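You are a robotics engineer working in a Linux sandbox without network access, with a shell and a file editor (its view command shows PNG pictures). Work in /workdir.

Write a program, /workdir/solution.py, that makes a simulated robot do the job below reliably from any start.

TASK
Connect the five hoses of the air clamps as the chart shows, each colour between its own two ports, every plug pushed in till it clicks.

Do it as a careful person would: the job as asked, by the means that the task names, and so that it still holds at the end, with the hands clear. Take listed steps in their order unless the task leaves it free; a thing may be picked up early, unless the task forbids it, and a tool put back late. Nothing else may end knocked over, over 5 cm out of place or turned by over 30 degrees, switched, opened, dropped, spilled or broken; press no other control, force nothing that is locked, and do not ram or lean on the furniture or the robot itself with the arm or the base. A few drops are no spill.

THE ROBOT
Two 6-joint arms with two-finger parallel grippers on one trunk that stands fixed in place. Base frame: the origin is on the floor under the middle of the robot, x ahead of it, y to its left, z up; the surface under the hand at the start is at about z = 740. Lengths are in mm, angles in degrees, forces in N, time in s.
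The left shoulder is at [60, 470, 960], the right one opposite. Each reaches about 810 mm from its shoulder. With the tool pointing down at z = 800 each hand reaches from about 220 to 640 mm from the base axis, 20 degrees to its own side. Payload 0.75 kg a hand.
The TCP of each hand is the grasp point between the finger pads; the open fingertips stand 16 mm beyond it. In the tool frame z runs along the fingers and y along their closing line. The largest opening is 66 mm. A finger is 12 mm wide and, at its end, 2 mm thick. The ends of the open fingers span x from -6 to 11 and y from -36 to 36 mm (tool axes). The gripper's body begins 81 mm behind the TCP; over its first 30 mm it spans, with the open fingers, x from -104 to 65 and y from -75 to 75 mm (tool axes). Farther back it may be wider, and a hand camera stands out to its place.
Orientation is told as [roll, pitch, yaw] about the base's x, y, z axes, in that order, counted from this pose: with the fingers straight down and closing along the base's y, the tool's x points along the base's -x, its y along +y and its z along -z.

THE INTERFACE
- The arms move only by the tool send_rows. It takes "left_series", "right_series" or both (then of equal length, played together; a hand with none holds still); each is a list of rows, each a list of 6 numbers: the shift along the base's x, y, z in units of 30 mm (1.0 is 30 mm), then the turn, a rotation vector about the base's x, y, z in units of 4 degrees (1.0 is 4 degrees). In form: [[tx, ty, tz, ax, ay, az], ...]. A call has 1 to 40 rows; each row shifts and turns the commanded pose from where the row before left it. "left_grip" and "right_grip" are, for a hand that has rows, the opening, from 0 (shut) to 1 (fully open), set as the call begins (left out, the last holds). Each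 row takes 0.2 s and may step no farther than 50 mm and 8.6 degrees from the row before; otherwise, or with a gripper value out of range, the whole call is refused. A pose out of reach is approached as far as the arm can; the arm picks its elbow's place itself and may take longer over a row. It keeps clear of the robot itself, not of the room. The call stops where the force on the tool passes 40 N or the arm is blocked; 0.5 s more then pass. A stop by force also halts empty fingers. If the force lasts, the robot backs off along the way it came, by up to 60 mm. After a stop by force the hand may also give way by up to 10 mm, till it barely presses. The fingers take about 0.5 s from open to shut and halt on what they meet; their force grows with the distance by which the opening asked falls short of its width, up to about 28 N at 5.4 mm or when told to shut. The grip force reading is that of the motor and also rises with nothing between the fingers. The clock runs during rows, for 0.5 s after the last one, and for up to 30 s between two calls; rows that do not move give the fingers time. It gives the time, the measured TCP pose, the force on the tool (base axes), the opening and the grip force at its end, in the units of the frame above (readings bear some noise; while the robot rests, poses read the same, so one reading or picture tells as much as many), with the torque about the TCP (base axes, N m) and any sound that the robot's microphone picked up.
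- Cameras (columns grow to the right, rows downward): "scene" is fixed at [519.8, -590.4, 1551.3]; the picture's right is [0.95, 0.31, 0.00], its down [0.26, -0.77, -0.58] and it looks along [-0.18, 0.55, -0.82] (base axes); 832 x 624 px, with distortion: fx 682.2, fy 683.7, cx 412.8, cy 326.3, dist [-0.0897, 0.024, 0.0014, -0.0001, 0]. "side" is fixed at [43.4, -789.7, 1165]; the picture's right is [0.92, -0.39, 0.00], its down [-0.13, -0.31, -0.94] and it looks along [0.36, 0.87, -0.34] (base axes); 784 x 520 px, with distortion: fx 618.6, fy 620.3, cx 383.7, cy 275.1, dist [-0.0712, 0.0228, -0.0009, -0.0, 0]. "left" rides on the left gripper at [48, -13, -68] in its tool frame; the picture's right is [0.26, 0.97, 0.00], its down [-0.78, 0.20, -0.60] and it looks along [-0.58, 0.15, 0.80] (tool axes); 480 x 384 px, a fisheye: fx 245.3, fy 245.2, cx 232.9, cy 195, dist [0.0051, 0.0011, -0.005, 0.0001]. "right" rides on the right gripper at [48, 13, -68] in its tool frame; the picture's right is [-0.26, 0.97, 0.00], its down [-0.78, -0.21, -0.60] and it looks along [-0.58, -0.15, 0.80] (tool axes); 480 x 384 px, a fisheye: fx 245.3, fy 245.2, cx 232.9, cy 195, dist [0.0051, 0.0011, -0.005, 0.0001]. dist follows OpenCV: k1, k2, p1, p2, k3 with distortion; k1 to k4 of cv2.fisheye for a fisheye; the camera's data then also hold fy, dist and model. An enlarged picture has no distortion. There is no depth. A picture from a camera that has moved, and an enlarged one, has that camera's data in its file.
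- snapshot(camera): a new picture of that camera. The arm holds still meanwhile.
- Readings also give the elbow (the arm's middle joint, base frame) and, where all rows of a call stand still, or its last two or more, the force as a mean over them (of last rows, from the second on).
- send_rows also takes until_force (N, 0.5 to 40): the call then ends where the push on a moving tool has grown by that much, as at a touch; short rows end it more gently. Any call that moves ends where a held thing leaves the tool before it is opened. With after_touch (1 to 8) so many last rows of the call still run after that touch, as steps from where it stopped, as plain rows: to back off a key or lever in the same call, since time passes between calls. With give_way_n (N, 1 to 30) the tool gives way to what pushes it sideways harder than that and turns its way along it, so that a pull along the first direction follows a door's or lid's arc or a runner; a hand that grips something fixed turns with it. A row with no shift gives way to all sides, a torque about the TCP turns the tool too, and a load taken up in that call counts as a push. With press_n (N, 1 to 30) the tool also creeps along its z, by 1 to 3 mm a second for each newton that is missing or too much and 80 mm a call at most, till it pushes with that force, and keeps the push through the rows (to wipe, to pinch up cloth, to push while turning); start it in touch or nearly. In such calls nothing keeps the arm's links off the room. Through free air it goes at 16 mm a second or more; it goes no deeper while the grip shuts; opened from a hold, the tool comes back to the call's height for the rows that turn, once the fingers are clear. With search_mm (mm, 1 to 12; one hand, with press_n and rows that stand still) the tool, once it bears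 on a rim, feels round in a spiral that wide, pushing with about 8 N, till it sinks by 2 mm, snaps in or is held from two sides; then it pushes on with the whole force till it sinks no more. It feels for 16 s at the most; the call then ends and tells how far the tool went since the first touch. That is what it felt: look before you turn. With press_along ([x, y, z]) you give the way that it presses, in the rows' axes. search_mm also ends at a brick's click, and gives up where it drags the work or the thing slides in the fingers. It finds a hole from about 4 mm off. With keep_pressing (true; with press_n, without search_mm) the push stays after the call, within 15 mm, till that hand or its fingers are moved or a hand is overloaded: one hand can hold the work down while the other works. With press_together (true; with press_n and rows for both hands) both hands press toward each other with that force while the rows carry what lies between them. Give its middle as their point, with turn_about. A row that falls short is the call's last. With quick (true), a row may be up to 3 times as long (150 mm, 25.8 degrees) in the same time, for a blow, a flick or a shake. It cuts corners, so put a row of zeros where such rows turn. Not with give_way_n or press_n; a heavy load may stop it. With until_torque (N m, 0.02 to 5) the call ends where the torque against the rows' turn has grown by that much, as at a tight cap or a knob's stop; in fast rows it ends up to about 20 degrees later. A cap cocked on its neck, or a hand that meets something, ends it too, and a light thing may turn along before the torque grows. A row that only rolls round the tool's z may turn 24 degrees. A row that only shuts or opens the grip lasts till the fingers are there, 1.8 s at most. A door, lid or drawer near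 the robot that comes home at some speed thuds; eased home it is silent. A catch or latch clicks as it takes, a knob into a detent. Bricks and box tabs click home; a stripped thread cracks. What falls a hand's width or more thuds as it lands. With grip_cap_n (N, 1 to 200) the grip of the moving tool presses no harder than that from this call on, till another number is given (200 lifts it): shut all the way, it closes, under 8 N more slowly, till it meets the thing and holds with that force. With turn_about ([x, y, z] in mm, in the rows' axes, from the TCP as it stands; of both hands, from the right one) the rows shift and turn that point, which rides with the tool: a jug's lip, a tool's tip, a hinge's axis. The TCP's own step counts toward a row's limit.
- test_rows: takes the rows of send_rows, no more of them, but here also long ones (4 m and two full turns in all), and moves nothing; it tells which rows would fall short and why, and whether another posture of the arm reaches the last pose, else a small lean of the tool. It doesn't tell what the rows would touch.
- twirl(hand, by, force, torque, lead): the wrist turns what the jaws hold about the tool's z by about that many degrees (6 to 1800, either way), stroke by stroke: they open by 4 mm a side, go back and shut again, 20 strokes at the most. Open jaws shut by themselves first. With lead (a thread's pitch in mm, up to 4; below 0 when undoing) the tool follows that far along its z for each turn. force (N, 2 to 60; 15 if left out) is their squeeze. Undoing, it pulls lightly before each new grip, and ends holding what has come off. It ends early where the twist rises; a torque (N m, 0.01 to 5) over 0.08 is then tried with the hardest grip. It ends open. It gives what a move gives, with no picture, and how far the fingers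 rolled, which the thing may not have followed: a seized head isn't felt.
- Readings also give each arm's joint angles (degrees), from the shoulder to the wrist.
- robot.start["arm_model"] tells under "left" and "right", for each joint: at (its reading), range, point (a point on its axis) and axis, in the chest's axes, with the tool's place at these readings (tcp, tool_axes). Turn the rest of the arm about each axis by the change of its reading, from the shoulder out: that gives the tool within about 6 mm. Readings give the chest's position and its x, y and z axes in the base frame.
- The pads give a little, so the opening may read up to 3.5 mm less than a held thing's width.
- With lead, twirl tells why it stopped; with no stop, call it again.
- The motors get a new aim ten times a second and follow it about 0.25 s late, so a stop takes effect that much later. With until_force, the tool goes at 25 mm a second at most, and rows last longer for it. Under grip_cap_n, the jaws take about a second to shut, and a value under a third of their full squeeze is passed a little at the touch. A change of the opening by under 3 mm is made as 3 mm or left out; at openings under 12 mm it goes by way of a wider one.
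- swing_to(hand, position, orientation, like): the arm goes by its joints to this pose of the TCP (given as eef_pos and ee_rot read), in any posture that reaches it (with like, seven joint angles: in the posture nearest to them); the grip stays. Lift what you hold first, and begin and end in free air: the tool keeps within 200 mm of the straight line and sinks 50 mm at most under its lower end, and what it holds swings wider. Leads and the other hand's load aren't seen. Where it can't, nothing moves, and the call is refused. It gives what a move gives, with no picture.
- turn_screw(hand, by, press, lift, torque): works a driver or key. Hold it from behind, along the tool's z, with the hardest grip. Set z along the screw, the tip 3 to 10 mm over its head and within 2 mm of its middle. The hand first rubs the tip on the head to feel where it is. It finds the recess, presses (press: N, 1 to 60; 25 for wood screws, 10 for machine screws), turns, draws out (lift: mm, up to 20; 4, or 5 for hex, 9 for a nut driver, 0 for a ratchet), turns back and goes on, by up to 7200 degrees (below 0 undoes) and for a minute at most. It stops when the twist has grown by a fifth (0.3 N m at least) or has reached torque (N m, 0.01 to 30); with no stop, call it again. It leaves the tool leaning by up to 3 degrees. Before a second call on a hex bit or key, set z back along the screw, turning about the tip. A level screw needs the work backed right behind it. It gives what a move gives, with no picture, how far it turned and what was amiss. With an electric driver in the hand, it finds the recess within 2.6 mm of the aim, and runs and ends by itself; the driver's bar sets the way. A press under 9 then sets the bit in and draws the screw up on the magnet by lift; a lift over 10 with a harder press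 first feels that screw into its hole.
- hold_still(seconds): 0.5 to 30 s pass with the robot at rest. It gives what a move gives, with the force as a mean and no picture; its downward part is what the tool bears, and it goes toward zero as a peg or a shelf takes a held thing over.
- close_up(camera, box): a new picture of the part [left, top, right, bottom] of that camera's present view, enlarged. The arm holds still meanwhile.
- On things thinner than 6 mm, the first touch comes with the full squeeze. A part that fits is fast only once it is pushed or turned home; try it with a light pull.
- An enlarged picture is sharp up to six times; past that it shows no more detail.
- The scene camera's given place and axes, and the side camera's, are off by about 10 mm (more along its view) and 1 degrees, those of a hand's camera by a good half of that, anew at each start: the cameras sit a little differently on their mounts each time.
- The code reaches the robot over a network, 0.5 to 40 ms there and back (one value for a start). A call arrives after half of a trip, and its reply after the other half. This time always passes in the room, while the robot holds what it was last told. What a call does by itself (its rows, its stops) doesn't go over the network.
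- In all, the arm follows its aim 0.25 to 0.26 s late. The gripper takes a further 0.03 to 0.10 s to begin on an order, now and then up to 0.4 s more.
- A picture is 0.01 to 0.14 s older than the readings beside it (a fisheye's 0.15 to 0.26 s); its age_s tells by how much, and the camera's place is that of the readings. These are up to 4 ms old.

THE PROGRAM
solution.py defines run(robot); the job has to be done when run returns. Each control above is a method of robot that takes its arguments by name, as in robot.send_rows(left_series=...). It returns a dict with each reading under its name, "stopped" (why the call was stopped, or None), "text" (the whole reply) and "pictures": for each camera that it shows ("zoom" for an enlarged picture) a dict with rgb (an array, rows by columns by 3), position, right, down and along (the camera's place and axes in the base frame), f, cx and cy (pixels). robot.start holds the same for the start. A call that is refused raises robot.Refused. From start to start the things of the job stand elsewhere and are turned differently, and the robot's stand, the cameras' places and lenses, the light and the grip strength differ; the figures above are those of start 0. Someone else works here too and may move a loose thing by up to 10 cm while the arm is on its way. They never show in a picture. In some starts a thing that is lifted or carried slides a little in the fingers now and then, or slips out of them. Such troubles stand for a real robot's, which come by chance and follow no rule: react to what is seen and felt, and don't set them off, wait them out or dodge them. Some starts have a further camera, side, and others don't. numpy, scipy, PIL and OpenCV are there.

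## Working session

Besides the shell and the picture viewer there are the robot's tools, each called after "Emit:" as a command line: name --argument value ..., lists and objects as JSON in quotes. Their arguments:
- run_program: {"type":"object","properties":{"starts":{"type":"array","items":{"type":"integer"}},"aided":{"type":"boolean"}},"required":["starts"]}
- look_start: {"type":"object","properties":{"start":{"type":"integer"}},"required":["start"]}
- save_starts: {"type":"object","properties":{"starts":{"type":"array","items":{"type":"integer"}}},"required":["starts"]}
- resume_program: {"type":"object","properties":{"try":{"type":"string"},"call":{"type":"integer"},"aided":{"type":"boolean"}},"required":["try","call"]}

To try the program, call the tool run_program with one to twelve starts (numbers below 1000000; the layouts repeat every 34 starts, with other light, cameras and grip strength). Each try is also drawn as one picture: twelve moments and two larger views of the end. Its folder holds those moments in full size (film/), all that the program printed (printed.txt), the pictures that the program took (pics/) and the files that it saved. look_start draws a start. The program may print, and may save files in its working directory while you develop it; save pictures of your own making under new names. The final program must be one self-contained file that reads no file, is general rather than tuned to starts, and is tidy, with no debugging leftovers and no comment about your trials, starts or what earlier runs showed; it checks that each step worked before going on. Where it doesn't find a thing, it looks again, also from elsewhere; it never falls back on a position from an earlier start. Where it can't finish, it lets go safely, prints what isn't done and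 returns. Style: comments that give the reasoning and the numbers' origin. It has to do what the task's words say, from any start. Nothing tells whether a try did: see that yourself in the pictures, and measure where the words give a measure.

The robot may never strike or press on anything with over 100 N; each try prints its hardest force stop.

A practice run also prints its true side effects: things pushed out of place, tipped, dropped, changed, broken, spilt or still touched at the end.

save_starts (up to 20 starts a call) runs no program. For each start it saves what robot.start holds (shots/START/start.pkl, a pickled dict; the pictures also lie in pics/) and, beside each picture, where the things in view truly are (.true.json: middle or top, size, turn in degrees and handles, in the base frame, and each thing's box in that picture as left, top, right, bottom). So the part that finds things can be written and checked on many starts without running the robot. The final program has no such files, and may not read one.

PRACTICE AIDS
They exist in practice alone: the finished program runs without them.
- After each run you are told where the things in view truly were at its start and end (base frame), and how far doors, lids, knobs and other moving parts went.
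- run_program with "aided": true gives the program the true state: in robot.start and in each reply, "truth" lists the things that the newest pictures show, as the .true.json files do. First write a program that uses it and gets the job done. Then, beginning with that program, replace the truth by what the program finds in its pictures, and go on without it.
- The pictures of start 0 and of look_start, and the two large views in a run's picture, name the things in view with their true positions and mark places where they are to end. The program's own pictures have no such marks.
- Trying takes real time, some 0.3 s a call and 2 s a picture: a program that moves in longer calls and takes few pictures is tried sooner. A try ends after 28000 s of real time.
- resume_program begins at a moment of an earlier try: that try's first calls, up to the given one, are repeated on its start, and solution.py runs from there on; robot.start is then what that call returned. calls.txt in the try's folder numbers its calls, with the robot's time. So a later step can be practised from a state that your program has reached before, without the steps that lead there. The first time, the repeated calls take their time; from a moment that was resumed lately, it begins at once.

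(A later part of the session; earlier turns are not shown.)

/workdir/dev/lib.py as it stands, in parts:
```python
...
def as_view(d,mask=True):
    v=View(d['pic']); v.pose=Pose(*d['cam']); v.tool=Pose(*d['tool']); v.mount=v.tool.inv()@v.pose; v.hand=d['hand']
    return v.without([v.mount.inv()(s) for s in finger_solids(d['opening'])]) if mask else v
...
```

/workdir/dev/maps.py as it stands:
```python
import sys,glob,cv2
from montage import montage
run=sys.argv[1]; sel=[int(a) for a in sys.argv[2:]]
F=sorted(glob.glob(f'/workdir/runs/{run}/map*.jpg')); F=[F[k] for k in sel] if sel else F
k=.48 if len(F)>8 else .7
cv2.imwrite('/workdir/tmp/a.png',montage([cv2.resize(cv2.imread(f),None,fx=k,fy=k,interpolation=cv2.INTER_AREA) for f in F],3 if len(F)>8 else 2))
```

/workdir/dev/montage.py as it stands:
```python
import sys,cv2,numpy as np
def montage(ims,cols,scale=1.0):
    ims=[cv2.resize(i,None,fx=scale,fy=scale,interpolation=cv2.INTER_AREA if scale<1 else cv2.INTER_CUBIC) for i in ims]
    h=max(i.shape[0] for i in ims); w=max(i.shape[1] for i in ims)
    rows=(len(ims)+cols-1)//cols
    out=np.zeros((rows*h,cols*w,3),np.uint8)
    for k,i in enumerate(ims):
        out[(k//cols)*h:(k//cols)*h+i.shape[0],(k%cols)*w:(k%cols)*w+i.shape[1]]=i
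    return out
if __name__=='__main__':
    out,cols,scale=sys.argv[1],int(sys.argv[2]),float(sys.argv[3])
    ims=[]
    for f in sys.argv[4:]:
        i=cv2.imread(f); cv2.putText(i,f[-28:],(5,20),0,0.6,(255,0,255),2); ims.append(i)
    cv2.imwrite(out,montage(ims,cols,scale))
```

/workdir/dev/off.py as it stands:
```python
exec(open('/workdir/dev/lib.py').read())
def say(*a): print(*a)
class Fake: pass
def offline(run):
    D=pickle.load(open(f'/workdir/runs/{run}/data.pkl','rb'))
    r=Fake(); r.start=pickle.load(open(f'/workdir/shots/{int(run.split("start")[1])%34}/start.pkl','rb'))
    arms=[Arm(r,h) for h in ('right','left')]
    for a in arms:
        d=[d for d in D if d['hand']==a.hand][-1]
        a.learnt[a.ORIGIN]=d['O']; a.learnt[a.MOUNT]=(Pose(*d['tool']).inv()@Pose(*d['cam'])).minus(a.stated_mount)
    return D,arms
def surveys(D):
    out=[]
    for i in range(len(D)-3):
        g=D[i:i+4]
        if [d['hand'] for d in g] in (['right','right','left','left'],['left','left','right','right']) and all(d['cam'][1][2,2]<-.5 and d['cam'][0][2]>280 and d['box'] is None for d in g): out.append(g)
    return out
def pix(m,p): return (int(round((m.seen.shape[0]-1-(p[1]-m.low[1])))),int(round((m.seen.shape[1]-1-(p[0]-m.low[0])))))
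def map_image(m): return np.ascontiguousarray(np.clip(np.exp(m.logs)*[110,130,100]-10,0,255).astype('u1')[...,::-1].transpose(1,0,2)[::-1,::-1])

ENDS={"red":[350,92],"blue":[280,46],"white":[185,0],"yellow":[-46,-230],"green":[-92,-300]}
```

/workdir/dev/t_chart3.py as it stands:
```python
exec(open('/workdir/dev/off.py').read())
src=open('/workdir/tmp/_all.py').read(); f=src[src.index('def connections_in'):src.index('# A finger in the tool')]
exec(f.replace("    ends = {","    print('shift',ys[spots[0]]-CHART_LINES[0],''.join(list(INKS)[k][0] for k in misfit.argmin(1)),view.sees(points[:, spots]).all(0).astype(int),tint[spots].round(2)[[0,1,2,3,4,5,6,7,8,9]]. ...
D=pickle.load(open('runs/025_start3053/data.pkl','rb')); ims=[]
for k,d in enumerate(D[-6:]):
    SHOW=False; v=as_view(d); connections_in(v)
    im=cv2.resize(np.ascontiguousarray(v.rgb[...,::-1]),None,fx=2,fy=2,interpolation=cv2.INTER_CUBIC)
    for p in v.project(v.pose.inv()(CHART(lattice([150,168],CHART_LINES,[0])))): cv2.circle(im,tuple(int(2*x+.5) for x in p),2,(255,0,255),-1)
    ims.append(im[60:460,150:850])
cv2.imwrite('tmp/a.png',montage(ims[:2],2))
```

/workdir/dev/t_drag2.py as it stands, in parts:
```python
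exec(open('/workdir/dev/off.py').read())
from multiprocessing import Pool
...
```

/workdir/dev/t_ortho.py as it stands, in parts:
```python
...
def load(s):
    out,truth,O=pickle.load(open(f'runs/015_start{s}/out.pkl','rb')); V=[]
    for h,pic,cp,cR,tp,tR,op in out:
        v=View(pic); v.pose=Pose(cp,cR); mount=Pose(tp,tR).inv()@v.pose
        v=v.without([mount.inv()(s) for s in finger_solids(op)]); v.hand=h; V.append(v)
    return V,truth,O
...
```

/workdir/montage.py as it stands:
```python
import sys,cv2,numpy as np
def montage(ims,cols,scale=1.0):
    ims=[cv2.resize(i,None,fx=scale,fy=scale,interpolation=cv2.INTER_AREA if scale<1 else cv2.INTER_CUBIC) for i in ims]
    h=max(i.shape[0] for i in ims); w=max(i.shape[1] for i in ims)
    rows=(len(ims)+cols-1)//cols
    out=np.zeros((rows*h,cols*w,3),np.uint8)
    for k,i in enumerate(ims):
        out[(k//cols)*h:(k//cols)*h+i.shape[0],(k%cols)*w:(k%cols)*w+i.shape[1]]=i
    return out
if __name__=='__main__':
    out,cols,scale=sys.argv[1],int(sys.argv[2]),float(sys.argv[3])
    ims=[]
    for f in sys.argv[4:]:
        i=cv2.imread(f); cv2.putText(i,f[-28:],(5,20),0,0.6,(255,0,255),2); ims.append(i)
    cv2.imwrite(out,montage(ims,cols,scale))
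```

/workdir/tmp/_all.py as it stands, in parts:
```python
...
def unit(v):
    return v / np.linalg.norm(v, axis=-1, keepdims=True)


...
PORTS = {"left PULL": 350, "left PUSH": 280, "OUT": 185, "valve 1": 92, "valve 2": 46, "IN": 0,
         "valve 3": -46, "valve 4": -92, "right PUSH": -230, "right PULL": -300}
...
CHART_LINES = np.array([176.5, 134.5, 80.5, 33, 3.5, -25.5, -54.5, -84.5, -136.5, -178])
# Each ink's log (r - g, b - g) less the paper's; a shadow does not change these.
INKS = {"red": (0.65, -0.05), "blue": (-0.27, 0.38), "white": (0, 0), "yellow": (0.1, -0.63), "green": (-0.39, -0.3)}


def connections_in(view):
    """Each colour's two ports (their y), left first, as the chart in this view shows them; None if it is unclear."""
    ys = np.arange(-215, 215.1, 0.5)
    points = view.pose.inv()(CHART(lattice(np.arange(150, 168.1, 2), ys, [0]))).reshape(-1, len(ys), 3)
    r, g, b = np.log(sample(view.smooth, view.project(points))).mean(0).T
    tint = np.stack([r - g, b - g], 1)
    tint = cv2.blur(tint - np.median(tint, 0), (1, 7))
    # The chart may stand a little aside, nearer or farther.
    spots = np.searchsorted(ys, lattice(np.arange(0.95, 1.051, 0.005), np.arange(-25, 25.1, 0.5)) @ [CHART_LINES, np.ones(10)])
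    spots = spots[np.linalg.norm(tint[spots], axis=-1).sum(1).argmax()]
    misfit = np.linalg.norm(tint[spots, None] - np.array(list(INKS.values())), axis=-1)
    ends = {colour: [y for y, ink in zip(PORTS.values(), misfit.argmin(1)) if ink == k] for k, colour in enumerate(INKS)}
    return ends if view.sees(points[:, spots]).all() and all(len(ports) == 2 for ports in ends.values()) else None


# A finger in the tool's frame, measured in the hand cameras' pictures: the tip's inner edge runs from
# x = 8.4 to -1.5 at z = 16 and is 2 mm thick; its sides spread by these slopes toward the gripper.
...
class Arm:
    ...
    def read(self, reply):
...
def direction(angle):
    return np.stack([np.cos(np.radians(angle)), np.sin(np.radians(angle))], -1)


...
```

Emit:
run_program --starts '[3053,116,3400,3415,3421,3431,3407,3408,3411,3402,3404,3410]'

```text
start 3053: the program ran to its end; ended at 829 s after 560 calls; force stops 2, the hardest at 40 N; side effects: none; picture: runs/026_start3053/film.png
truly, at the start (base frame, mm): green air hose middle [305.0, -62.0, 744.0]; green hose plug middle [284.0, 173.0, 747.0], turned -42.0 degrees; green hose plug middle [326.0, -298.0, 747.0], turned 26.0 degrees; red air hose middle [334.0, 63.0, 744.0]; red hose plug middle [333.0, 299.0, 747.0], turned -35.0 degrees; red hose plug middle [335.0, -173.0, 747.0], turned -89.0 degrees; yellow air hose middle [393.0, -76.0, 744.0]; yellow hose plug middle [397.0, 160.0, 747.0], turned 154.0 degrees; yellow hose plug middle [389.0, -312.0, 747.0], turned 153.0 degrees; blue air hose middle [416.0, 93.0, 744.0]; blue hose plug middle [414.0, 329.0, 747.0], turned -48.0 degrees; blue hose plug middle [418.0, -143.0, 747.0], turned -32.0 degrees; white air hose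 middle [480.0, 80.0, 744.0]; white hose plug middle [481.0, 316.0, 747.0], turned -47.0 degrees; white hose plug middle [480.0, -156.0, 747.0], turned 21.0 degrees; hose chart middle [694.0, -39.0, 963.0], turned -91.0 degrees
truly, at the end (base frame, mm): green air hose middle [372.0, -231.0, 764.0]; green hose plug middle [489.0, -127.0, 780.0], turned 67.0 degrees; green hose plug middle [490.0, -335.0, 781.0], turned 81.0 degrees; red air hose middle [380.0, 186.0, 766.0]; red hose plug middle [490.0, 315.0, 780.0], turned 87.0 degrees; red hose plug middle [490.0, 57.0, 780.0], turned -143.0 degrees; yellow air hose middle [371.0, -173.0, 760.0]; yellow hose plug middle [490.0, -81.0, 780.0], turned -7.0 degrees; yellow hose plug middle [490.0, -265.0, 780.0], turned -119.0 degrees; blue air hose middle [376.0, 127.0, 763.0]; blue hose plug middle [490.0, 245.0, 780.0], turned -44.0 degrees; blue hose plug middle [490.0, 11.0, 780.0], turned -92.0 degrees; white air hose middle [370.0, 58.0, 761.0]; white hose plug middle [490.0, 150.0, 780.0], turned -47.0 degrees; white hose plug middle [489.0, -35.0, 780.0], turned 76.0 degrees; wooden riser middle [335.0, -640.0, 746.0], turned -90.0 degrees
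Looking again: there is no room for the fingers at the white plug.
All five hoses are connected.
maps 20 real 785

start 116: the program ran to its end; ended at 946 s after 640 calls; force stops 1, the hardest at 40 N; side effects: none; picture: runs/026_start116/film.png
truly, at the start (base frame, mm): green air hose middle [323.0, 61.0, 744.0]; green hose plug middle [297.0, 296.0, 747.0], turned -41.0 degrees; green hose plug middle [348.0, -174.0, 747.0], turned 27.0 degrees; red air hose middle [414.0, 264.0, 744.0]; red hose plug middle [368.0, 494.0, 747.0], turned 13.0 degrees; red hose plug middle [490.0, 41.0, 747.0], turned 41.0 degrees; yellow air hose middle [405.0, -41.0, 744.0]; yellow hose plug middle [378.0, 194.0, 747.0], turned 41.0 degrees; yellow hose plug middle [435.0, -275.0, 747.0], turned 97.0 degrees; blue air hose middle [436.0, 184.0, 747.0]; blue hose plug middle [445.0, 420.0, 747.0], turned 179.0 degrees; blue hose plug middle [436.0, -52.0, 747.0], turned -1.0 degrees; white air hose middle [432.0, 72.0, 748.0]; white hose plug middle [500.0, 298.0, 747.0], turned -164.0 degrees; white hose plug middle [379.0, -158.0, 748.0], turned -99.0 degrees; hose chart middle [693.0, 65.0, 963.0], turned -90.0 degrees
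truly, at the end (base frame, mm): green air hose middle [372.0, -131.0, 765.0]; green hose plug middle [490.0, -27.0, 780.0], turned 1.0 degrees; green hose plug middle [489.0, -235.0, 781.0], turned -36.0 degrees; red air hose middle [386.0, 287.0, 762.0]; red hose plug middle [490.0, 415.0, 780.0], turned -60.0 degrees; red hose plug middle [490.0, 157.0, 780.0], turned -92.0 degrees; yellow air hose middle [371.0, -73.0, 760.0]; yellow hose plug middle [490.0, 19.0, 780.0], turned 88.0 degrees; yellow hose plug middle [490.0, -165.0, 780.0], turned 130.0 degrees; blue air hose middle [379.0, 230.0, 762.0]; blue hose plug middle [490.0, 345.0, 780.0], turned 89.0 degrees; blue hose plug middle [490.0, 111.0, 780.0], turned 90.0 degrees; white air hose middle [390.0, 189.0, 768.0]; white hose plug middle [489.0, 250.0, 780.0], turned -89.0 degrees; white hose plug middle [490.0, 65.0, 780.0], turned -86.0 degrees; wooden riser middle [335.0, -540.0, 746.0], turned -90.0 degrees
Looking again: there is no room for the fingers at the white plug.
All five hoses are connected.
maps 22 real 942

start 3400: the program ran to its end; ended at 798 s after 542 calls; force stops 3, the hardest at 40 N; side effects: none; picture: runs/026_start3400/film.png
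truly, at the start (base frame, mm): green air hose middle [317.0, -69.0, 744.0]; green hose plug middle [308.0, 167.0, 747.0], turned -44.0 degrees; green hose plug middle [327.0, -305.0, 747.0], turned 23.0 degrees; red air hose middle [330.0, 148.0, 744.0]; red hose plug middle [327.0, 384.0, 747.0], turned -35.0 degrees; red hose plug middle [332.0, -88.0, 747.0], turned -88.0 degrees; yellow air hose middle [448.0, -116.0, 744.0]; yellow hose plug middle [485.0, 117.0, 747.0], turned 136.0 degrees; yellow hose plug middle [411.0, -349.0, 747.0], turned 114.0 degrees; blue air hose middle [421.0, 107.0, 746.0]; blue hose plug middle [456.0, 340.0, 747.0], turned 71.0 degrees; blue hose plug middle [375.0, -124.0, 747.0], turned -20.0 degrees; white air hose middle [421.0, 16.0, 745.0]; white hose plug middle [402.0, 251.0, 747.0], turned 4.0 degrees; white hose plug middle [422.0, -219.0, 747.0], turned 178.0 degrees; hose chart middle [693.0, -35.0, 963.0], turned -90.0 degrees
truly, at the end (base frame, mm): green air hose middle [372.0, -230.0, 764.0]; green hose plug middle [489.0, -127.0, 780.0], turned -91.0 degrees; green hose plug middle [489.0, -335.0, 780.0], turned -90.0 degrees; red air hose middle [379.0, 186.0, 765.0]; red hose plug middle [489.0, 315.0, 780.0], turned 85.0 degrees; red hose plug middle [490.0, 57.0, 780.0], turned -147.0 degrees; yellow air hose middle [371.0, -172.0, 760.0]; yellow hose plug middle [489.0, -81.0, 780.0], turned -57.0 degrees; yellow hose plug middle [490.0, -265.0, 780.0], turned -100.0 degrees; blue air hose middle [376.0, 129.0, 763.0]; blue hose plug middle [490.0, 245.0, 780.0], turned 87.0 degrees; blue hose plug middle [490.0, 11.0, 780.0], turned -91.0 degrees; white air hose middle [370.0, 58.0, 762.0]; white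 hose plug middle [490.0, 150.0, 779.0], turned -90.0 degrees; white hose plug middle [490.0, -35.0, 780.0], turned -89.0 degrees; wooden riser middle [335.0, -640.0, 746.0], turned -90.0 degrees
All five hoses are connected.
maps 19 real 778

start 3415: the program ran to its end; ended at 726 s after 501 calls; force stops 0; side effects: none; picture: runs/026_start3415/film.png
truly, at the start (base frame, mm): green air hose middle [329.0, -210.0, 744.0]; green hose plug middle [313.0, 25.0, 747.0], turned -43.0 degrees; green hose plug middle [346.0, -446.0, 747.0], turned 25.0 degrees; red air hose middle [372.0, 162.0, 744.0]; red hose plug middle [387.0, 397.0, 747.0], turned -39.0 degrees; red hose plug middle [357.0, -74.0, 747.0], turned -93.0 degrees; yellow air hose middle [444.0, -142.0, 744.0]; yellow hose plug middle [438.0, 94.0, 747.0], turned 67.0 degrees; yellow hose plug middle [449.0, -378.0, 747.0], turned 88.0 degrees; blue air hose middle [475.0, 97.0, 744.0]; blue hose plug middle [466.0, 333.0, 747.0], turned -46.0 degrees; blue hose plug middle [484.0, -139.0, 747.0], turned -30.0 degrees; white air hose middle [454.0, -59.0, 744.0]; white hose plug middle [447.0, 177.0, 747.0], turned 51.0 degrees; white hose plug middle [479.0, -293.0, 747.0], turned 162.0 degrees; hose chart middle [693.0, -35.0, 963.0], turned -90.0 degrees
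truly, at the end (base frame, mm): green air hose middle [373.0, -231.0, 764.0]; green hose plug middle [490.0, -127.0, 780.0], turned -55.0 degrees; green hose plug middle [490.0, -335.0, 780.0], turned 90.0 degrees; red air hose middle [379.0, 185.0, 765.0]; red hose plug middle [489.0, 315.0, 780.0], turned 86.0 degrees; red hose plug middle [489.0, 57.0, 780.0], turned 138.0 degrees; yellow air hose middle [370.0, -173.0, 760.0]; yellow hose plug middle [489.0, -81.0, 780.0], turned 28.0 degrees; yellow hose plug middle [489.0, -265.0, 780.0], turned -98.0 degrees; blue air hose middle [376.0, 127.0, 763.0]; blue hose plug middle [490.0, 245.0, 780.0], turned 88.0 degrees; blue hose plug middle [489.0, 11.0, 780.0], turned 92.0 degrees; white air hose middle [372.0, 55.0, 761.0]; white hose plug middle [490.0, 150.0, 780.0], turned 90.0 degrees; white hose plug middle [490.0, -35.0, 780.0], turned 88.0 degrees; wooden riser middle [335.0, -640.0, 746.0], turned -90.0 degrees
All five hoses are connected.
maps 17 real 707

start 3421: the program ran to its end; ended at 942 s after 637 calls; force stops 0; side effects: none; picture: runs/026_start3421/film.png
truly, at the start (base frame, mm): green air hose middle [250.0, -253.0, 744.0]; green hose plug middle [251.0, -17.0, 747.0], turned 85.0 degrees; green hose plug middle [244.0, -489.0, 747.0], turned 62.0 degrees; red air hose middle [260.0, -28.0, 744.0]; red hose plug middle [240.0, 208.0, 747.0], turned 94.0 degrees; red hose plug middle [262.0, -263.0, 747.0], turned 39.0 degrees; yellow air hose middle [295.0, -100.0, 744.0]; yellow hose plug middle [273.0, 134.0, 747.0], turned 89.0 degrees; yellow hose plug middle [294.0, -335.0, 747.0], turned 50.0 degrees; blue air hose middle [345.0, 42.0, 744.0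]; blue hose plug middle [329.0, 278.0, 747.0], turned 149.0 degrees; blue hose plug middle [356.0, -193.0, 747.0], turned 134.0 degrees; white air hose middle [410.0, -99.0, 744.0]; white hose plug middle [413.0, 137.0, 747.0], turned -47.0 degrees; white hose plug middle [408.0, -335.0, 747.0], turned 20.0 degrees; hose chart middle [643.0, -85.0, 963.0], turned -90.0 degrees
truly, at the end (base frame, mm): green air hose middle [322.0, -280.0, 763.0]; green hose plug middle [440.0, -177.0, 780.0], turned -88.0 degrees; green hose plug middle [440.0, -385.0, 779.0], turned -90.0 degrees; red air hose middle [330.0, 136.0, 764.0]; red hose plug middle [440.0, 265.0, 780.0], turned -88.0 degrees; red hose plug middle [440.0, 7.0, 780.0], turned -91.0 degrees; yellow air hose middle [321.0, -223.0, 760.0]; yellow hose plug middle [440.0, -131.0, 780.0], turned 7.0 degrees; yellow hose plug middle [440.0, -315.0, 780.0], turned 97.0 degrees; blue air hose middle [333.0, 98.0, 765.0]; blue hose plug middle [439.0, 195.0, 780.0], turned 54.0 degrees; blue hose plug middle [440.0, -39.0, 780.0], turned 131.0 degrees; white air hose middle [322.0, 6.0, 760.0]; white hose plug middle [440.0, 100.0, 780.0], turned 89.0 degrees; white hose plug middle [440.0, -85.0, 780.0], turned 92.0 degrees; wooden riser middle [285.0, -690.0, 746.0], turned -90.0 degrees
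Looking again: there is no room for the fingers at the blue plug.
Looking again: there is no room for the fingers at the blue plug.
Looking again: there is no room for the fingers at the white plug.
All five hoses are connected.
maps 24 real 898

start 3431: the program ran to its end; ended at 862 s after 577 calls; force stops 0; side effects: none; picture: runs/026_start3431/film.png
truly, at the start (base frame, mm): green air hose middle [355.0, -219.0, 747.0]; green hose plug middle [308.0, 11.0, 747.0], turned -171.0 degrees; green hose plug middle [435.0, -440.0, 747.0], turned 24.0 degrees; red air hose middle [303.0, -48.0, 744.0]; red hose plug middle [279.0, 187.0, 747.0], turned 67.0 degrees; red hose plug middle [317.0, -283.0, 747.0], turned 40.0 degrees; yellow air hose middle [365.0, -157.0, 744.0]; yellow hose plug middle [389.0, 78.0, 747.0], turned 141.0 degrees; yellow hose plug middle [336.0, -391.0, 747.0], turned 117.0 degrees; blue air hose middle [463.0, 82.0, 744.0]; blue hose plug middle [441.0, 317.0, 747.0], turned 13.0 degrees; blue hose plug middle [488.0, -153.0, 747.0], turned 88.0 degrees; white air hose middle [457.0, -66.0, 746.0]; white hose plug middle [504.0, 164.0, 748.0], turned -106.0 degrees; white hose plug middle [435.0, -301.0, 747.0], turned 32.0 degrees; hose chart middle [693.0, -85.0, 963.0], turned -90.0 degrees
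truly, at the end (base frame, mm): green air hose middle [374.0, -280.0, 761.0]; green hose plug middle [490.0, -177.0, 780.0], turned 90.0 degrees; green hose plug middle [490.0, -385.0, 779.0], turned 91.0 degrees; red air hose middle [379.0, 136.0, 766.0]; red hose plug middle [489.0, 265.0, 780.0], turned 86.0 degrees; red hose plug middle [490.0, 7.0, 780.0], turned 91.0 degrees; yellow air hose middle [370.0, -224.0, 761.0]; yellow hose plug middle [490.0, -131.0, 780.0], turned -47.0 degrees; yellow hose plug middle [489.0, -315.0, 780.0], turned 98.0 degrees; blue air hose middle [376.0, 77.0, 763.0]; blue hose plug middle [490.0, 195.0, 780.0], turned -50.0 degrees; blue hose plug middle [489.0, -39.0, 780.0], turned -92.0 degrees; white air hose middle [371.0, 9.0, 759.0]; white hose plug middle [490.0, 100.0, 779.0], turned 33.0 degrees; white hose plug middle [489.0, -85.0, 780.0], turned -155.0 degrees; wooden riser middle [335.0, -690.0, 746.0], turned -90.0 degrees
Looking again: the white plug is not where it was seen.
Looking again: the white plug is not where it was seen.
All five hoses are connected.
maps 21 real 824

start 3407: the program ran to its end; ended at 104 s after 52 calls; force stops 0; side effects: none; picture: runs/026_start3407/film.png
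truly, at the start (base frame, mm): green air hose middle [303.0, -75.0, 744.0]; green hose plug middle [316.0, 160.0, 747.0], turned -54.0 degrees; green hose plug middle [290.0, -311.0, 747.0], turned 17.0 degrees; red air hose middle [350.0, 140.0, 744.0]; red hose plug middle [368.0, 375.0, 747.0], turned -41.0 degrees; red hose plug middle [331.0, -95.0, 747.0], turned -92.0 degrees; yellow air hose middle [369.0, -46.0, 744.0]; yellow hose plug middle [380.0, 190.0, 747.0], turned 150.0 degrees; yellow hose plug middle [358.0, -281.0, 747.0], turned 151.0 degrees; blue air hose middle [419.0, 137.0, 746.0]; blue hose plug middle [408.0, 372.0, 747.0], turned 55.0 degrees; blue hose plug middle [396.0, -96.0, 748.0], turned -105.0 degrees; white air hose middle [422.0, 31.0, 744.0]; white hose plug middle [388.0, 265.0, 747.0], turned 56.0 degrees; white hose plug middle [458.0, -202.0, 747.0], turned 16.0 degrees; hose chart middle [693.0, 15.0, 963.0], turned -90.0 degrees
truly, at the end (base frame, mm): green air hose middle [303.0, -75.0, 744.0]; green hose plug middle [316.0, 160.0, 747.0], turned -54.0 degrees; green hose plug middle [290.0, -311.0, 747.0], turned 17.0 degrees; red air hose middle [350.0, 140.0, 744.0]; red hose plug middle [368.0, 375.0, 747.0], turned -41.0 degrees; red hose plug middle [331.0, -95.0, 747.0], turned -92.0 degrees; yellow air hose middle [369.0, -46.0, 744.0]; yellow hose plug middle [380.0, 190.0, 747.0], turned 150.0 degrees; yellow hose plug middle [358.0, -281.0, 747.0], turned 151.0 degrees; blue air hose middle [419.0, 137.0, 746.0]; blue hose plug middle [408.0, 372.0, 747.0], turned 55.0 degrees; blue hose plug middle [396.0, -96.0, 748.0], turned -105.0 degrees; white air hose middle [422.0, 31.0, 744.0]; white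 hose plug middle [388.0, 265.0, 747.0], turned 56.0 degrees; white hose plug middle [458.0, -202.0, 747.0], turned 16.0 degrees; wooden riser middle [335.0, -590.0, 746.0], turned -90.0 degrees
Stopped: the chart could not be read.
Not done: no plug is known to be home in left PULL, left PUSH, OUT, valve 1, valve 2, IN, valve 3, valve 4, right PUSH, right PULL.
maps 0 real 76

start 3408: the program ran to its end; ended at 2244 s after 1503 calls; force stops 1, the hardest at 40 N; side effects: ac white hose b on the floor; picture: runs/026_start3408/film.png
truly, at the start (base frame, mm): green air hose middle [236.0, -228.0, 744.0]; green hose plug middle [239.0, 8.0, 747.0], turned -48.0 degrees; green hose plug middle [232.0, -464.0, 747.0], turned 20.0 degrees; red air hose middle [262.0, 0.0, 744.0]; red hose plug middle [243.0, 235.0, 747.0], turned -31.0 degrees; red hose plug middle [281.0, -235.0, 747.0], turned -84.0 degrees; yellow air hose middle [338.0, -87.0, 744.0]; yellow hose plug middle [346.0, 149.0, 747.0], turned 166.0 degrees; yellow hose plug middle [331.0, -323.0, 747.0], turned 130.0 degrees; blue air hose middle [408.0, 21.0, 744.0]; blue hose plug middle [429.0, 256.0, 747.0], turned 71.0 degrees; blue hose plug middle [386.0, -214.0, 747.0], turned 55.0 degrees; white air hose middle [409.0, -105.0, 747.0]; white hose plug middle [355.0, 121.0, 761.0], turned 25.0 degrees; white hose plug middle [401.0, -337.0, 747.0], turned 171.0 degrees; hose chart middle [643.0, -85.0, 963.0], turned -90.0 degrees
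truly, at the end (base frame, mm): green air hose middle [323.0, -280.0, 763.0]; green hose plug middle [440.0, -177.0, 780.0], turned 78.0 degrees; green hose plug middle [440.0, -385.0, 779.0], turned -95.0 degrees; red air hose middle [330.0, 136.0, 760.0]; red hose plug middle [439.0, 265.0, 779.0], turned -85.0 degrees; red hose plug middle [440.0, 7.0, 780.0], turned -92.0 degrees; yellow air hose middle [320.0, -222.0, 760.0]; yellow hose plug middle [440.0, -131.0, 780.0], turned 63.0 degrees; yellow hose plug middle [439.0, -315.0, 780.0], turned -91.0 degrees; blue air hose middle [265.0, 163.0, 771.0]; blue hose plug middle [439.0, 195.0, 779.0], turned 58.0 degrees; blue hose plug middle [147.0, 134.0, 620.0], turned -9.0 degrees; white air hose middle [256.0, 91.0, 34.0]; white hose plug middle [165.0, -119.0, 53.0], turned 126.0 degrees; white hose plug middle [417.0, 244.0, 8.0], turned 114.0 degrees; wooden riser middle [285.0, -690.0, 746.0], turned -90.0 degrees
gain: the blue hose is not where it was seen.
Looking again: the blue hose is not where it was seen.
Looking again: the hose caught on something.
Looking again: the white hose was not found.
Looking again: the white hose was not found.
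Looking again: the white hose was not found.
Looking again: the white hose was not found.
Looking again: the white hose was not found.
Looking again: the white hose was not found.
Looking again: the white hose was not found.
Looking again: the white hose was not found.
Looking again: the white hose was not found.
Looking again: the white hose was not found.
Looking again: the blue hose is not where it was seen.
Looking again: the blue hose is not where it was seen.
Looking again: the fingers missed the blue hose.
Looking again: the fingers missed the blue hose.
Looking again: the fingers missed the blue hose.
Looking again: the blue hose is not where it was seen.
Looking again: the fingers missed the blue hose.
Looking again: the fingers missed the blue hose.
Looking again: the fingers missed the blue hose.
Looking again: the white hose was not found.
Looking again: the white hose was not found.
Looking again: the white hose was not found.
Looking again: the white hose was not found.
Looking again: the white hose was not found.
Looking again: the white hose was not found.
Looking again: the white hose was not found.
Looking again: the white hose was not found.
Looking again: the white hose was not found.
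Looking again: the white hose was not found.
Looking again: the blue hose is not where it was seen.
Looking again: the blue hose is not where it was seen.
Looking again: the fingers missed the blue hose.
Looking again: the blue hose is not where it was seen.
Looking again: the blue hose is not where it was seen.
Looking again: the blue hose cannot be reached.
Looking again: the blue hose is not where it was seen.
Looking again: the blue hose cannot be reached.
Looking again: the blue hose cannot be reached.
Looking again: the white hose was not found.
Looking again: the white hose was not found.
Looking again: the white hose was not found.
Looking again: the white hose was not found.
Looking again: the white hose was not found.
Looking again: the white hose was not found.
Looking again: the white hose was not found.
Looking again: the white hose was not found.
Looking again: the white hose was not found.
Looking again: the white hose was not found.
Not done: no plug is known to be home in OUT, valve 2, IN.
maps 56 real 3133

start 3411: the program ran to its end; ended at 839 s after 566 calls; force stops 3, the hardest at 40 N; side effects: none; picture: runs/026_start3411/film.png
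truly, at the start (base frame, mm): green air hose middle [297.0, -167.0, 744.0]; green hose plug middle [311.0, 69.0, 747.0], turned 5.0 degrees; green hose plug middle [282.0, -402.0, 747.0], turned 75.0 degrees; red air hose middle [358.0, 113.0, 745.0]; red hose plug middle [380.0, 348.0, 747.0], turned 24.0 degrees; red hose plug middle [337.0, -122.0, 748.0], turned -98.0 degrees; yellow air hose middle [350.0, -71.0, 744.0]; yellow hose plug middle [309.0, 161.0, 747.0], turned 77.0 degrees; yellow hose plug middle [393.0, -303.0, 747.0], turned 120.0 degrees; blue air hose middle [421.0, 16.0, 744.0]; blue hose plug middle [431.0, 252.0, 747.0], turned -178.0 degrees; blue hose plug middle [409.0, -219.0, 747.0], turned 130.0 degrees; white air hose middle [414.0, -28.0, 746.0]; white hose plug middle [373.0, 202.0, 747.0], turned 163.0 degrees; white hose plug middle [491.0, -250.0, 747.0], turned -180.0 degrees; hose chart middle [693.0, -85.0, 963.0], turned -90.0 degrees
truly, at the end (base frame, mm): green air hose middle [372.0, -281.0, 763.0]; green hose plug middle [489.0, -177.0, 780.0], turned 77.0 degrees; green hose plug middle [489.0, -385.0, 780.0], turned 96.0 degrees; red air hose middle [380.0, 138.0, 762.0]; red hose plug middle [490.0, 265.0, 780.0], turned 85.0 degrees; red hose plug middle [489.0, 7.0, 780.0], turned -101.0 degrees; yellow air hose middle [371.0, -222.0, 760.0]; yellow hose plug middle [490.0, -131.0, 780.0], turned 48.0 degrees; yellow hose plug middle [490.0, -315.0, 780.0], turned -94.0 degrees; blue air hose middle [376.0, 80.0, 762.0]; blue hose plug middle [489.0, 195.0, 779.0], turned -57.0 degrees; blue hose plug middle [489.0, -39.0, 780.0], turned -92.0 degrees; white air hose middle [371.0, 5.0, 761.0]; white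 hose plug middle [490.0, 100.0, 780.0], turned -61.0 degrees; white hose plug middle [490.0, -85.0, 780.0], turned -90.0 degrees; wooden riser middle [335.0, -690.0, 746.0], turned -90.0 degrees
Looking again: there is no room for the fingers at the blue plug.
All five hoses are connected.
maps 20 real 843

start 3402: the program ran to its end; ended at 713 s after 491 calls; force stops 1, the hardest at 40 N; side effects: none; picture: runs/026_start3402/film.png
truly, at the start (base frame, mm): green air hose middle [325.0, -190.0, 744.0]; green hose plug middle [283.0, 42.0, 747.0], turned -37.0 degrees; green hose plug middle [367.0, -422.0, 747.0], turned 31.0 degrees; red air hose middle [349.0, 157.0, 744.0]; red hose plug middle [370.0, 392.0, 747.0], turned -41.0 degrees; red hose plug middle [329.0, -78.0, 747.0], turned -94.0 degrees; yellow air hose middle [386.0, -92.0, 744.0]; yellow hose plug middle [379.0, 144.0, 747.0], turned 156.0 degrees; yellow hose plug middle [392.0, -328.0, 747.0], turned 154.0 degrees; blue air hose middle [465.0, 99.0, 744.0]; blue hose plug middle [453.0, 335.0, 747.0], turned 46.0 degrees; blue hose plug middle [476.0, -137.0, 747.0], turned 77.0 degrees; white air hose middle [440.0, -11.0, 744.0]; white hose plug middle [435.0, 225.0, 747.0], turned 114.0 degrees; white hose plug middle [432.0, -247.0, 747.0], turned 83.0 degrees; hose chart middle [693.0, -35.0, 963.0], turned -90.0 degrees
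truly, at the end (base frame, mm): green air hose middle [373.0, -231.0, 764.0]; green hose plug middle [490.0, -127.0, 780.0], turned -66.0 degrees; green hose plug middle [490.0, -335.0, 780.0], turned 85.0 degrees; red air hose middle [380.0, 186.0, 766.0]; red hose plug middle [490.0, 315.0, 780.0], turned 86.0 degrees; red hose plug middle [490.0, 57.0, 780.0], turned 173.0 degrees; yellow air hose middle [371.0, -173.0, 760.0]; yellow hose plug middle [490.0, -81.0, 780.0], turned -68.0 degrees; yellow hose plug middle [490.0, -265.0, 780.0], turned 96.0 degrees; blue air hose middle [376.0, 129.0, 764.0]; blue hose plug middle [489.0, 245.0, 780.0], turned -74.0 degrees; blue hose plug middle [490.0, 11.0, 780.0], turned -91.0 degrees; white air hose middle [371.0, 58.0, 760.0]; white hose plug middle [490.0, 150.0, 780.0], turned -46.0 degrees; white hose plug middle [490.0, -35.0, 780.0], turned -87.0 degrees; wooden riser middle [335.0, -640.0, 746.0], turned -90.0 degrees
All five hoses are connected.
maps 17 real 679

start 3404: the program ran to its end; ended at 841 s after 562 calls; force stops 3, the hardest at 40 N; side effects: none; picture: runs/026_start3404/film.png
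truly, at the start (base frame, mm): green air hose middle [357.0, 17.0, 744.0]; green hose plug middle [335.0, 252.0, 747.0], turned -41.0 degrees; green hose plug middle [379.0, -218.0, 747.0], turned 26.0 degrees; red air hose middle [416.0, 143.0, 744.0]; red hose plug middle [430.0, 379.0, 747.0], turned -39.0 degrees; red hose plug middle [403.0, -93.0, 747.0], turned -92.0 degrees; yellow air hose middle [433.0, 48.0, 744.0]; yellow hose plug middle [446.0, 284.0, 747.0], turned 152.0 degrees; yellow hose plug middle [420.0, -187.0, 747.0], turned 151.0 degrees; blue air hose middle [464.0, 214.0, 744.0]; blue hose plug middle [462.0, 450.0, 747.0], turned -48.0 degrees; blue hose plug middle [466.0, -22.0, 747.0], turned -32.0 degrees; white air hose middle [513.0, 140.0, 744.0]; white hose plug middle [509.0, 376.0, 747.0], turned -46.0 degrees; white hose plug middle [518.0, -96.0, 747.0], turned 22.0 degrees; hose chart middle [743.0, 65.0, 963.0], turned -90.0 degrees
truly, at the end (base frame, mm): green air hose middle [423.0, -130.0, 764.0]; green hose plug middle [540.0, -27.0, 780.0], turned 89.0 degrees; green hose plug middle [539.0, -235.0, 780.0], turned -67.0 degrees; red air hose middle [430.0, 286.0, 765.0]; red hose plug middle [540.0, 415.0, 780.0], turned 86.0 degrees; red hose plug middle [540.0, 157.0, 780.0], turned -117.0 degrees; yellow air hose middle [421.0, -71.0, 760.0]; yellow hose plug middle [540.0, 19.0, 780.0], turned 89.0 degrees; yellow hose plug middle [539.0, -165.0, 780.0], turned 118.0 degrees; blue air hose middle [426.0, 227.0, 762.0]; blue hose plug middle [539.0, 345.0, 780.0], turned 85.0 degrees; blue hose plug middle [539.0, 111.0, 780.0], turned 120.0 degrees; white air hose middle [421.0, 155.0, 760.0]; white hose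 plug middle [540.0, 250.0, 780.0], turned 88.0 degrees; white hose plug middle [540.0, 65.0, 780.0], turned 91.0 degrees; wooden riser middle [385.0, -540.0, 746.0], turned -90.0 degrees
Looking again: the white plug did not go in.
All five hoses are connected.
maps 19 real 826

start 3410: the program ran to its end; ended at 762 s after 525 calls; force stops 0; side effects: none; picture: runs/026_start3410/film.png
truly, at the start (base frame, mm): green air hose middle [323.0, -151.0, 746.0]; green hose plug middle [221.0, 62.0, 748.0], turned -60.0 degrees; green hose plug middle [403.0, -372.0, 747.0], turned 179.0 degrees; red air hose middle [299.0, 114.0, 744.0]; red hose plug middle [321.0, 349.0, 747.0], turned 110.0 degrees; red hose plug middle [263.0, -119.0, 747.0], turned 57.0 degrees; yellow air hose middle [337.0, -109.0, 746.0]; yellow hose plug middle [317.0, 126.0, 747.0], turned 166.0 degrees; yellow hose plug middle [336.0, -344.0, 748.0], turned -93.0 degrees; blue air hose middle [382.0, 146.0, 746.0]; blue hose plug middle [401.0, 381.0, 747.0], turned 21.0 degrees; blue hose plug middle [395.0, -88.0, 748.0], turned -80.0 degrees; white air hose middle [378.0, 13.0, 744.0]; white hose plug middle [326.0, 243.0, 747.0], turned 44.0 degrees; white hose plug middle [428.0, -218.0, 747.0], turned 20.0 degrees; hose chart middle [643.0, 15.0, 963.0], turned -90.0 degrees
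truly, at the end (base frame, mm): green air hose middle [323.0, -181.0, 763.0]; green hose plug middle [440.0, -77.0, 780.0], turned -24.0 degrees; green hose plug middle [440.0, -285.0, 780.0], turned 95.0 degrees; red air hose middle [329.0, 235.0, 764.0]; red hose plug middle [440.0, 365.0, 780.0], turned -66.0 degrees; red hose plug middle [439.0, 107.0, 780.0], turned -114.0 degrees; yellow air hose middle [321.0, -122.0, 760.0]; yellow hose plug middle [440.0, -31.0, 780.0], turned 20.0 degrees; yellow hose plug middle [440.0, -215.0, 780.0], turned -90.0 degrees; blue air hose middle [326.0, 179.0, 762.0]; blue hose plug middle [440.0, 295.0, 780.0], turned 86.0 degrees; blue hose plug middle [439.0, 61.0, 779.0], turned -167.0 degrees; white air hose middle [321.0, 106.0, 759.0]; white hose plug middle [440.0, 200.0, 780.0], turned 12.0 degrees; white hose plug middle [440.0, 15.0, 780.0], turned -93.0 degrees; wooden riser middle [285.0, -590.0, 746.0], turned -90.0 degrees
All five hoses are connected.
maps 18 real 736
```

```bash
cd /workdir && sed -i "s#runs/025_start3053#runs/'+sys.argv[1]+'#; s/SHOW=False/SHOW=k<2/" dev/t_chart3.py && python dev/t_chart3.py 026_start3407 | cut -c1-300; cp tmp/a.png tmp/b.png; python dev/maps.py 026_start3408 0 1 2 3 4 5 6 7 8 9 10 11;  grep -n 'DRAG\|CONNECT\|TROUBLE' runs/026_start3408/dev.txt | head -16 | cut -c1-150 | sed 's/  */ /g'
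```

```text
shift 2.5 rbwrwwygyw [1 1 1 1 1 1 1 1 1 1] [[0.7400000095367432, -0.25999999046325684], [-0.14000000059604645, 0.2199999988079071], [0.0, -0.009999999776482582], [0.5400000214576721, -0.20000000298023224], [-0.10999999940395355, 0.1899999976158142], [-0.0, -0.0], [0.009999999776482582, -0.4600000083
shift -4.0 rwwrbwygyg [1 1 1 1 1 1 1 1 1 1] [[0.4300000071525574, -0.18000000715255737], [-0.10999999940395355, 0.14000000059604645], [0.0, -0.029999999329447746], [0.5899999737739563, -0.23999999463558197], [-0.18000000715255737, 0.20999999344348907], [0.0, -0.019999999552965164], [0.02999999932944
shift 2.5 rbwrbwygyw [1 1 1 1 1 1 1 1 1 1] 
shift -5.5 rwwrbwygyg [1 1 1 1 1 1 1 1 1 1] 
shift 1.0 rwwrwwygyw [1 1 1 1 1 1 1 1 1 1] 
shift -4.0 rwwrbwygyg [1 1 1 1 1 1 1 1 1 1] 
5:DRAG green 0 right plug [-218.6 -377. ] -> [ -60. -507.] lean -15 0 cost 10.9
16:DRAG yellow 0 right plug [-120.69 -236.06] -> [-165. -507.] lean 0 -15 cost 1.6
29:DRAG blue 0 left hose [-26.59 293.48] -> [-150. 261.] lean -15 15 cost 3.1
39:CONNECT red 350 left [-207.94 318.47] 95 pitch 20 lean 15 cost 2.0
68:CONNECT red 92 left [-180.77 4.17] -71 pitch 20 lean 0 cost 2.2
70:TROUBLE there is no room for the fingers at the red plug
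72:DRAG red 1 right hose [-192.3 42.62] -> [-165. 81.] lean 0 0 cost 2.4
80:CONNECT red 92 left [-154.19 36.25] -63 pitch 20 lean 0 cost 1.8
99:CONNECT blue 280 left [-162.56 311. ] 107 pitch 20 lean 0 cost 0.6
123:CONNECT blue 46 right [-94.78 -94.42] -70 pitch 20 lean 0 cost 1.5
125:TROUBLE there is no room for the fingers at the blue plug
127:DRAG blue 1 left hose [-148.21 125.48] -> [-120. 441.] lean 0 0 cost 6.0
138:DRAG blue 1 left hose [-181.17 321.12] -> [-105. 165.] lean 0 0 cost 9.2
142:TROUBLE the fingers missed the blue hose
144:DRAG blue 1 left hose [-244.88 302.48] -> [-120. 489.] lean -25 25 cost 12.1
152:TROUBLE the hose caught on something
```

View /workdir/tmp/b.png

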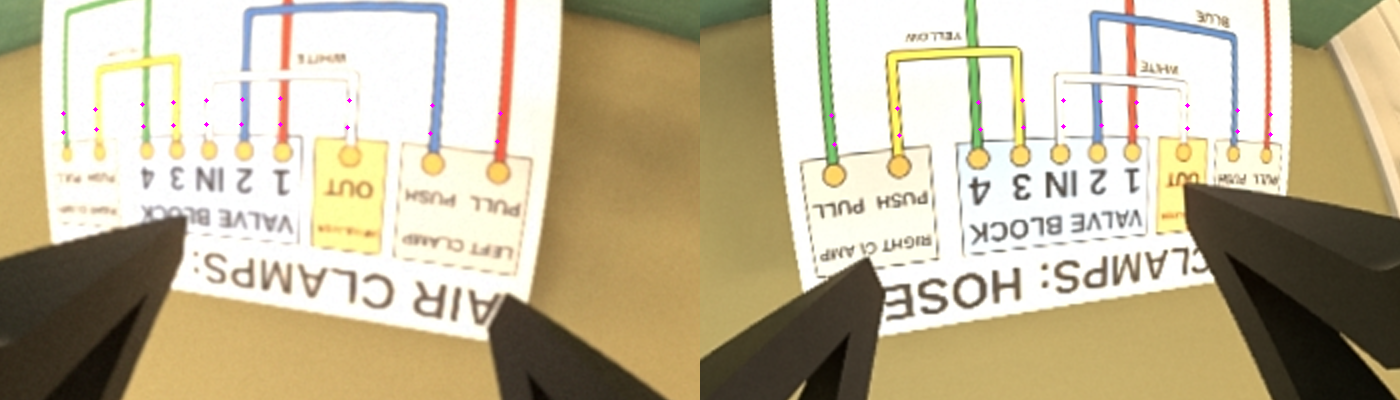

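View /workdir/tmp/a.png

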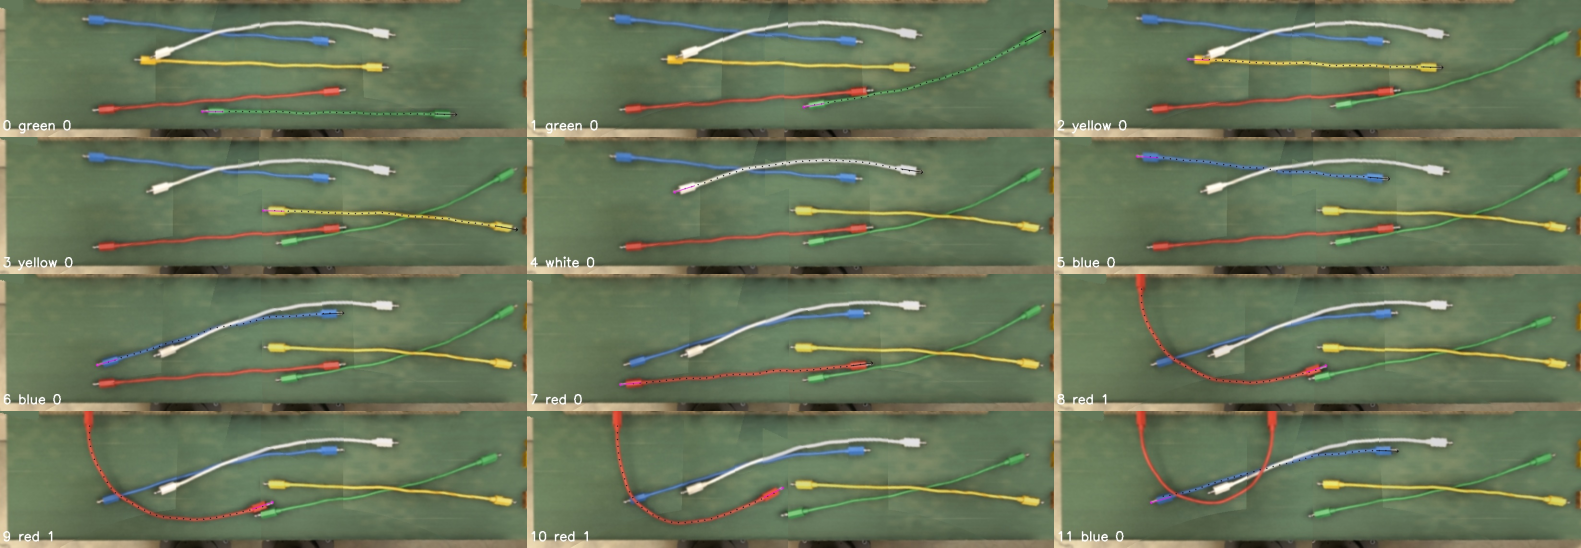

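```bash
cd /workdir && python - <<'E'
s=open('src/c_shapes.py').read()
s=s.replace('''# Each ink's log (r - g, b - g) less the paper's; a shadow does not change these.
INKS = {"red": (0.65, -0.05), "blue": (-0.27, 0.38), "white": (0, 0), "yellow": (0.1, -0.63), "green": (-0.39, -0.3)}
''','''# Each ink's tint: its log (r - g, b - g) less the paper's. Glare and blur weaken a tint but keep its direction.
INKS = {"red": (0.65, -0.05), "blue": (-0.27, 0.38), "yellow": (0.1, -0.63), "green": (-0.39, -0.3)}
''')
a=s.index("    misfit = np.linalg"); b=s.index("    return ends if view.sees")
s=s[:a]+'''    strength = np.linalg.norm(tint[spots], axis=1)
    inks = np.array(list(INKS))[(tint[spots] @ unit(np.array(list(INKS.values()))).T).argmax(1)]
    inks[strength < 0.5 * np.sort(strength)[2]] = "white"
    ends = {colour: [y for y, ink in zip(PORTS.values(), inks) if ink == colour] for colour in (*INKS, "white")}
'''+s[b:]
open('src/c_shapes.py','w').write(s)
E
cat > dev/t_chart2.py <<'E'
exec(open('/workdir/dev/off.py').read())
src=open('/workdir/tmp/_all.py').read(); f=src[src.index('def connections_in'):src.index('# A finger in the tool')]
exec(f.replace("    ends = {","    INFO[:]=np.sort(strength)[1:3]\n    ends = {"))
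out=[]; INFO=[]
for r in sorted(glob.glob('runs/02[2-9]_start*')):
    D=pickle.load(open(r+'/data.pkl','rb'))
    for d in [d for d in D if d['pic']['rgb'].shape[1]==480 and d['box'] is None and abs(d['cam'][1][0,2])>.3 and d['cam'][0][2]>250 and d['cam'][1][2,2]>-.5 and d['line']<8][:6]:
        e=connections_in(as_view(d)); out.append((r[5:],d['hand'][0],'ok' if e==ENDS else e,round(float(INFO[0]/INFO[1]),2)))
print(len(out),[o for o in out if o[2]!='ok']); print(sorted(o[3] for o in out if o[2]=='ok')[-8:])
E
python dev/t_chart2.py;  python dev/maps.py 026_start3408 12 13 14 15 16 17 18 19; sed -n '123,153p' runs/026_start3408/dev.txt | cut -c1-110 | sed 's/  */ /g' | tr '\n' ';'
```

```text
66 [('023_start17', 'l', None, 0.54), ('023_start30', 'r', None, 0.27), ('023_start30', 'r', None, 0.38), ('025_start3053', 'l', None, 0.7), ('025_start3053', 'l', None, 0.61), ('025_start3053', 'l', None, 0.71)]
[0.36, 0.36, 0.36, 0.38, 0.39, 0.39, 0.44, 0.45]
CONNECT blue 46 right [-94.78 -94.42] -70 pitch 20 lean 0 cost 1.5; hover [17.73 -1.15 0. ] cover 1.00 -18;TROUBLE there is no room for the fingers at the blue plug;MAP 13 blue 1 [None, [-89.0, -112.0]] calls 290;DRAG blue 1 left hose [-148.21 125.48] -> [-120. 441.] lean 0 0 cost 6.0; hover hose 2.0 0.92; at [ 0.83 -0.2 1.11 0.03 0.13 -0.01]; opening 4.9; stage lag 1.6 [ 2.3 -4.8 -4.6] 4.9 None; stage lag 2.2 [ 4.8 -10.3 -3.6] 4.9 None; stage lag 1.9 [ 3.3 -8. -4.7] 4.9 None; stage lag 1.3 [ 4.6 -6.4 -4.4] 4.9 None; stage lag 4.7 [ 5.7 -7.6 -3.8] 5.1 None; stage lag 0.4 [ 1.8 -5.2 3.7] 5.1 None;MAP 14 blue 1 [None, None] calls 315;DRAG blue 1 left hose [-181.17 321.12] -> [-105. 165.] lean 0 0 cost 9.2; hover hose 11.0 0.95; at [-0.73 0.86 -0.45 -0.01 0.13 0.07]; opening 0.0;TROUBLE the fingers missed the blue hose;MAP 15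 blue 1 [None, None] calls 334;DRAG blue 1 left hose [-244.88 302.48] -> [-120. 489.] lean -25 25 cost 12.1; hover hose 3.0 0.75; at [ 0.57 -0.32 0.85 -0.21 0.17 -0.01]; opening 4.9; stage lag 4.3 [ 4.6 -6. -5.2] 4.8 None; stage lag 2.8 [ 4.5 -5.5 -4.8] 4.8 None; stage lag 9.0 [ 7.1 -10.8 -4.2] 4.9 None; stage lag 58.1 [-0.1 -8. -2.4] 5.1 stopped in row 5 (left hand): the force on the tool passed its limit at;TROUBLE the hose caught on something;MAP 16 blue 1 [None, None] calls 358;
```

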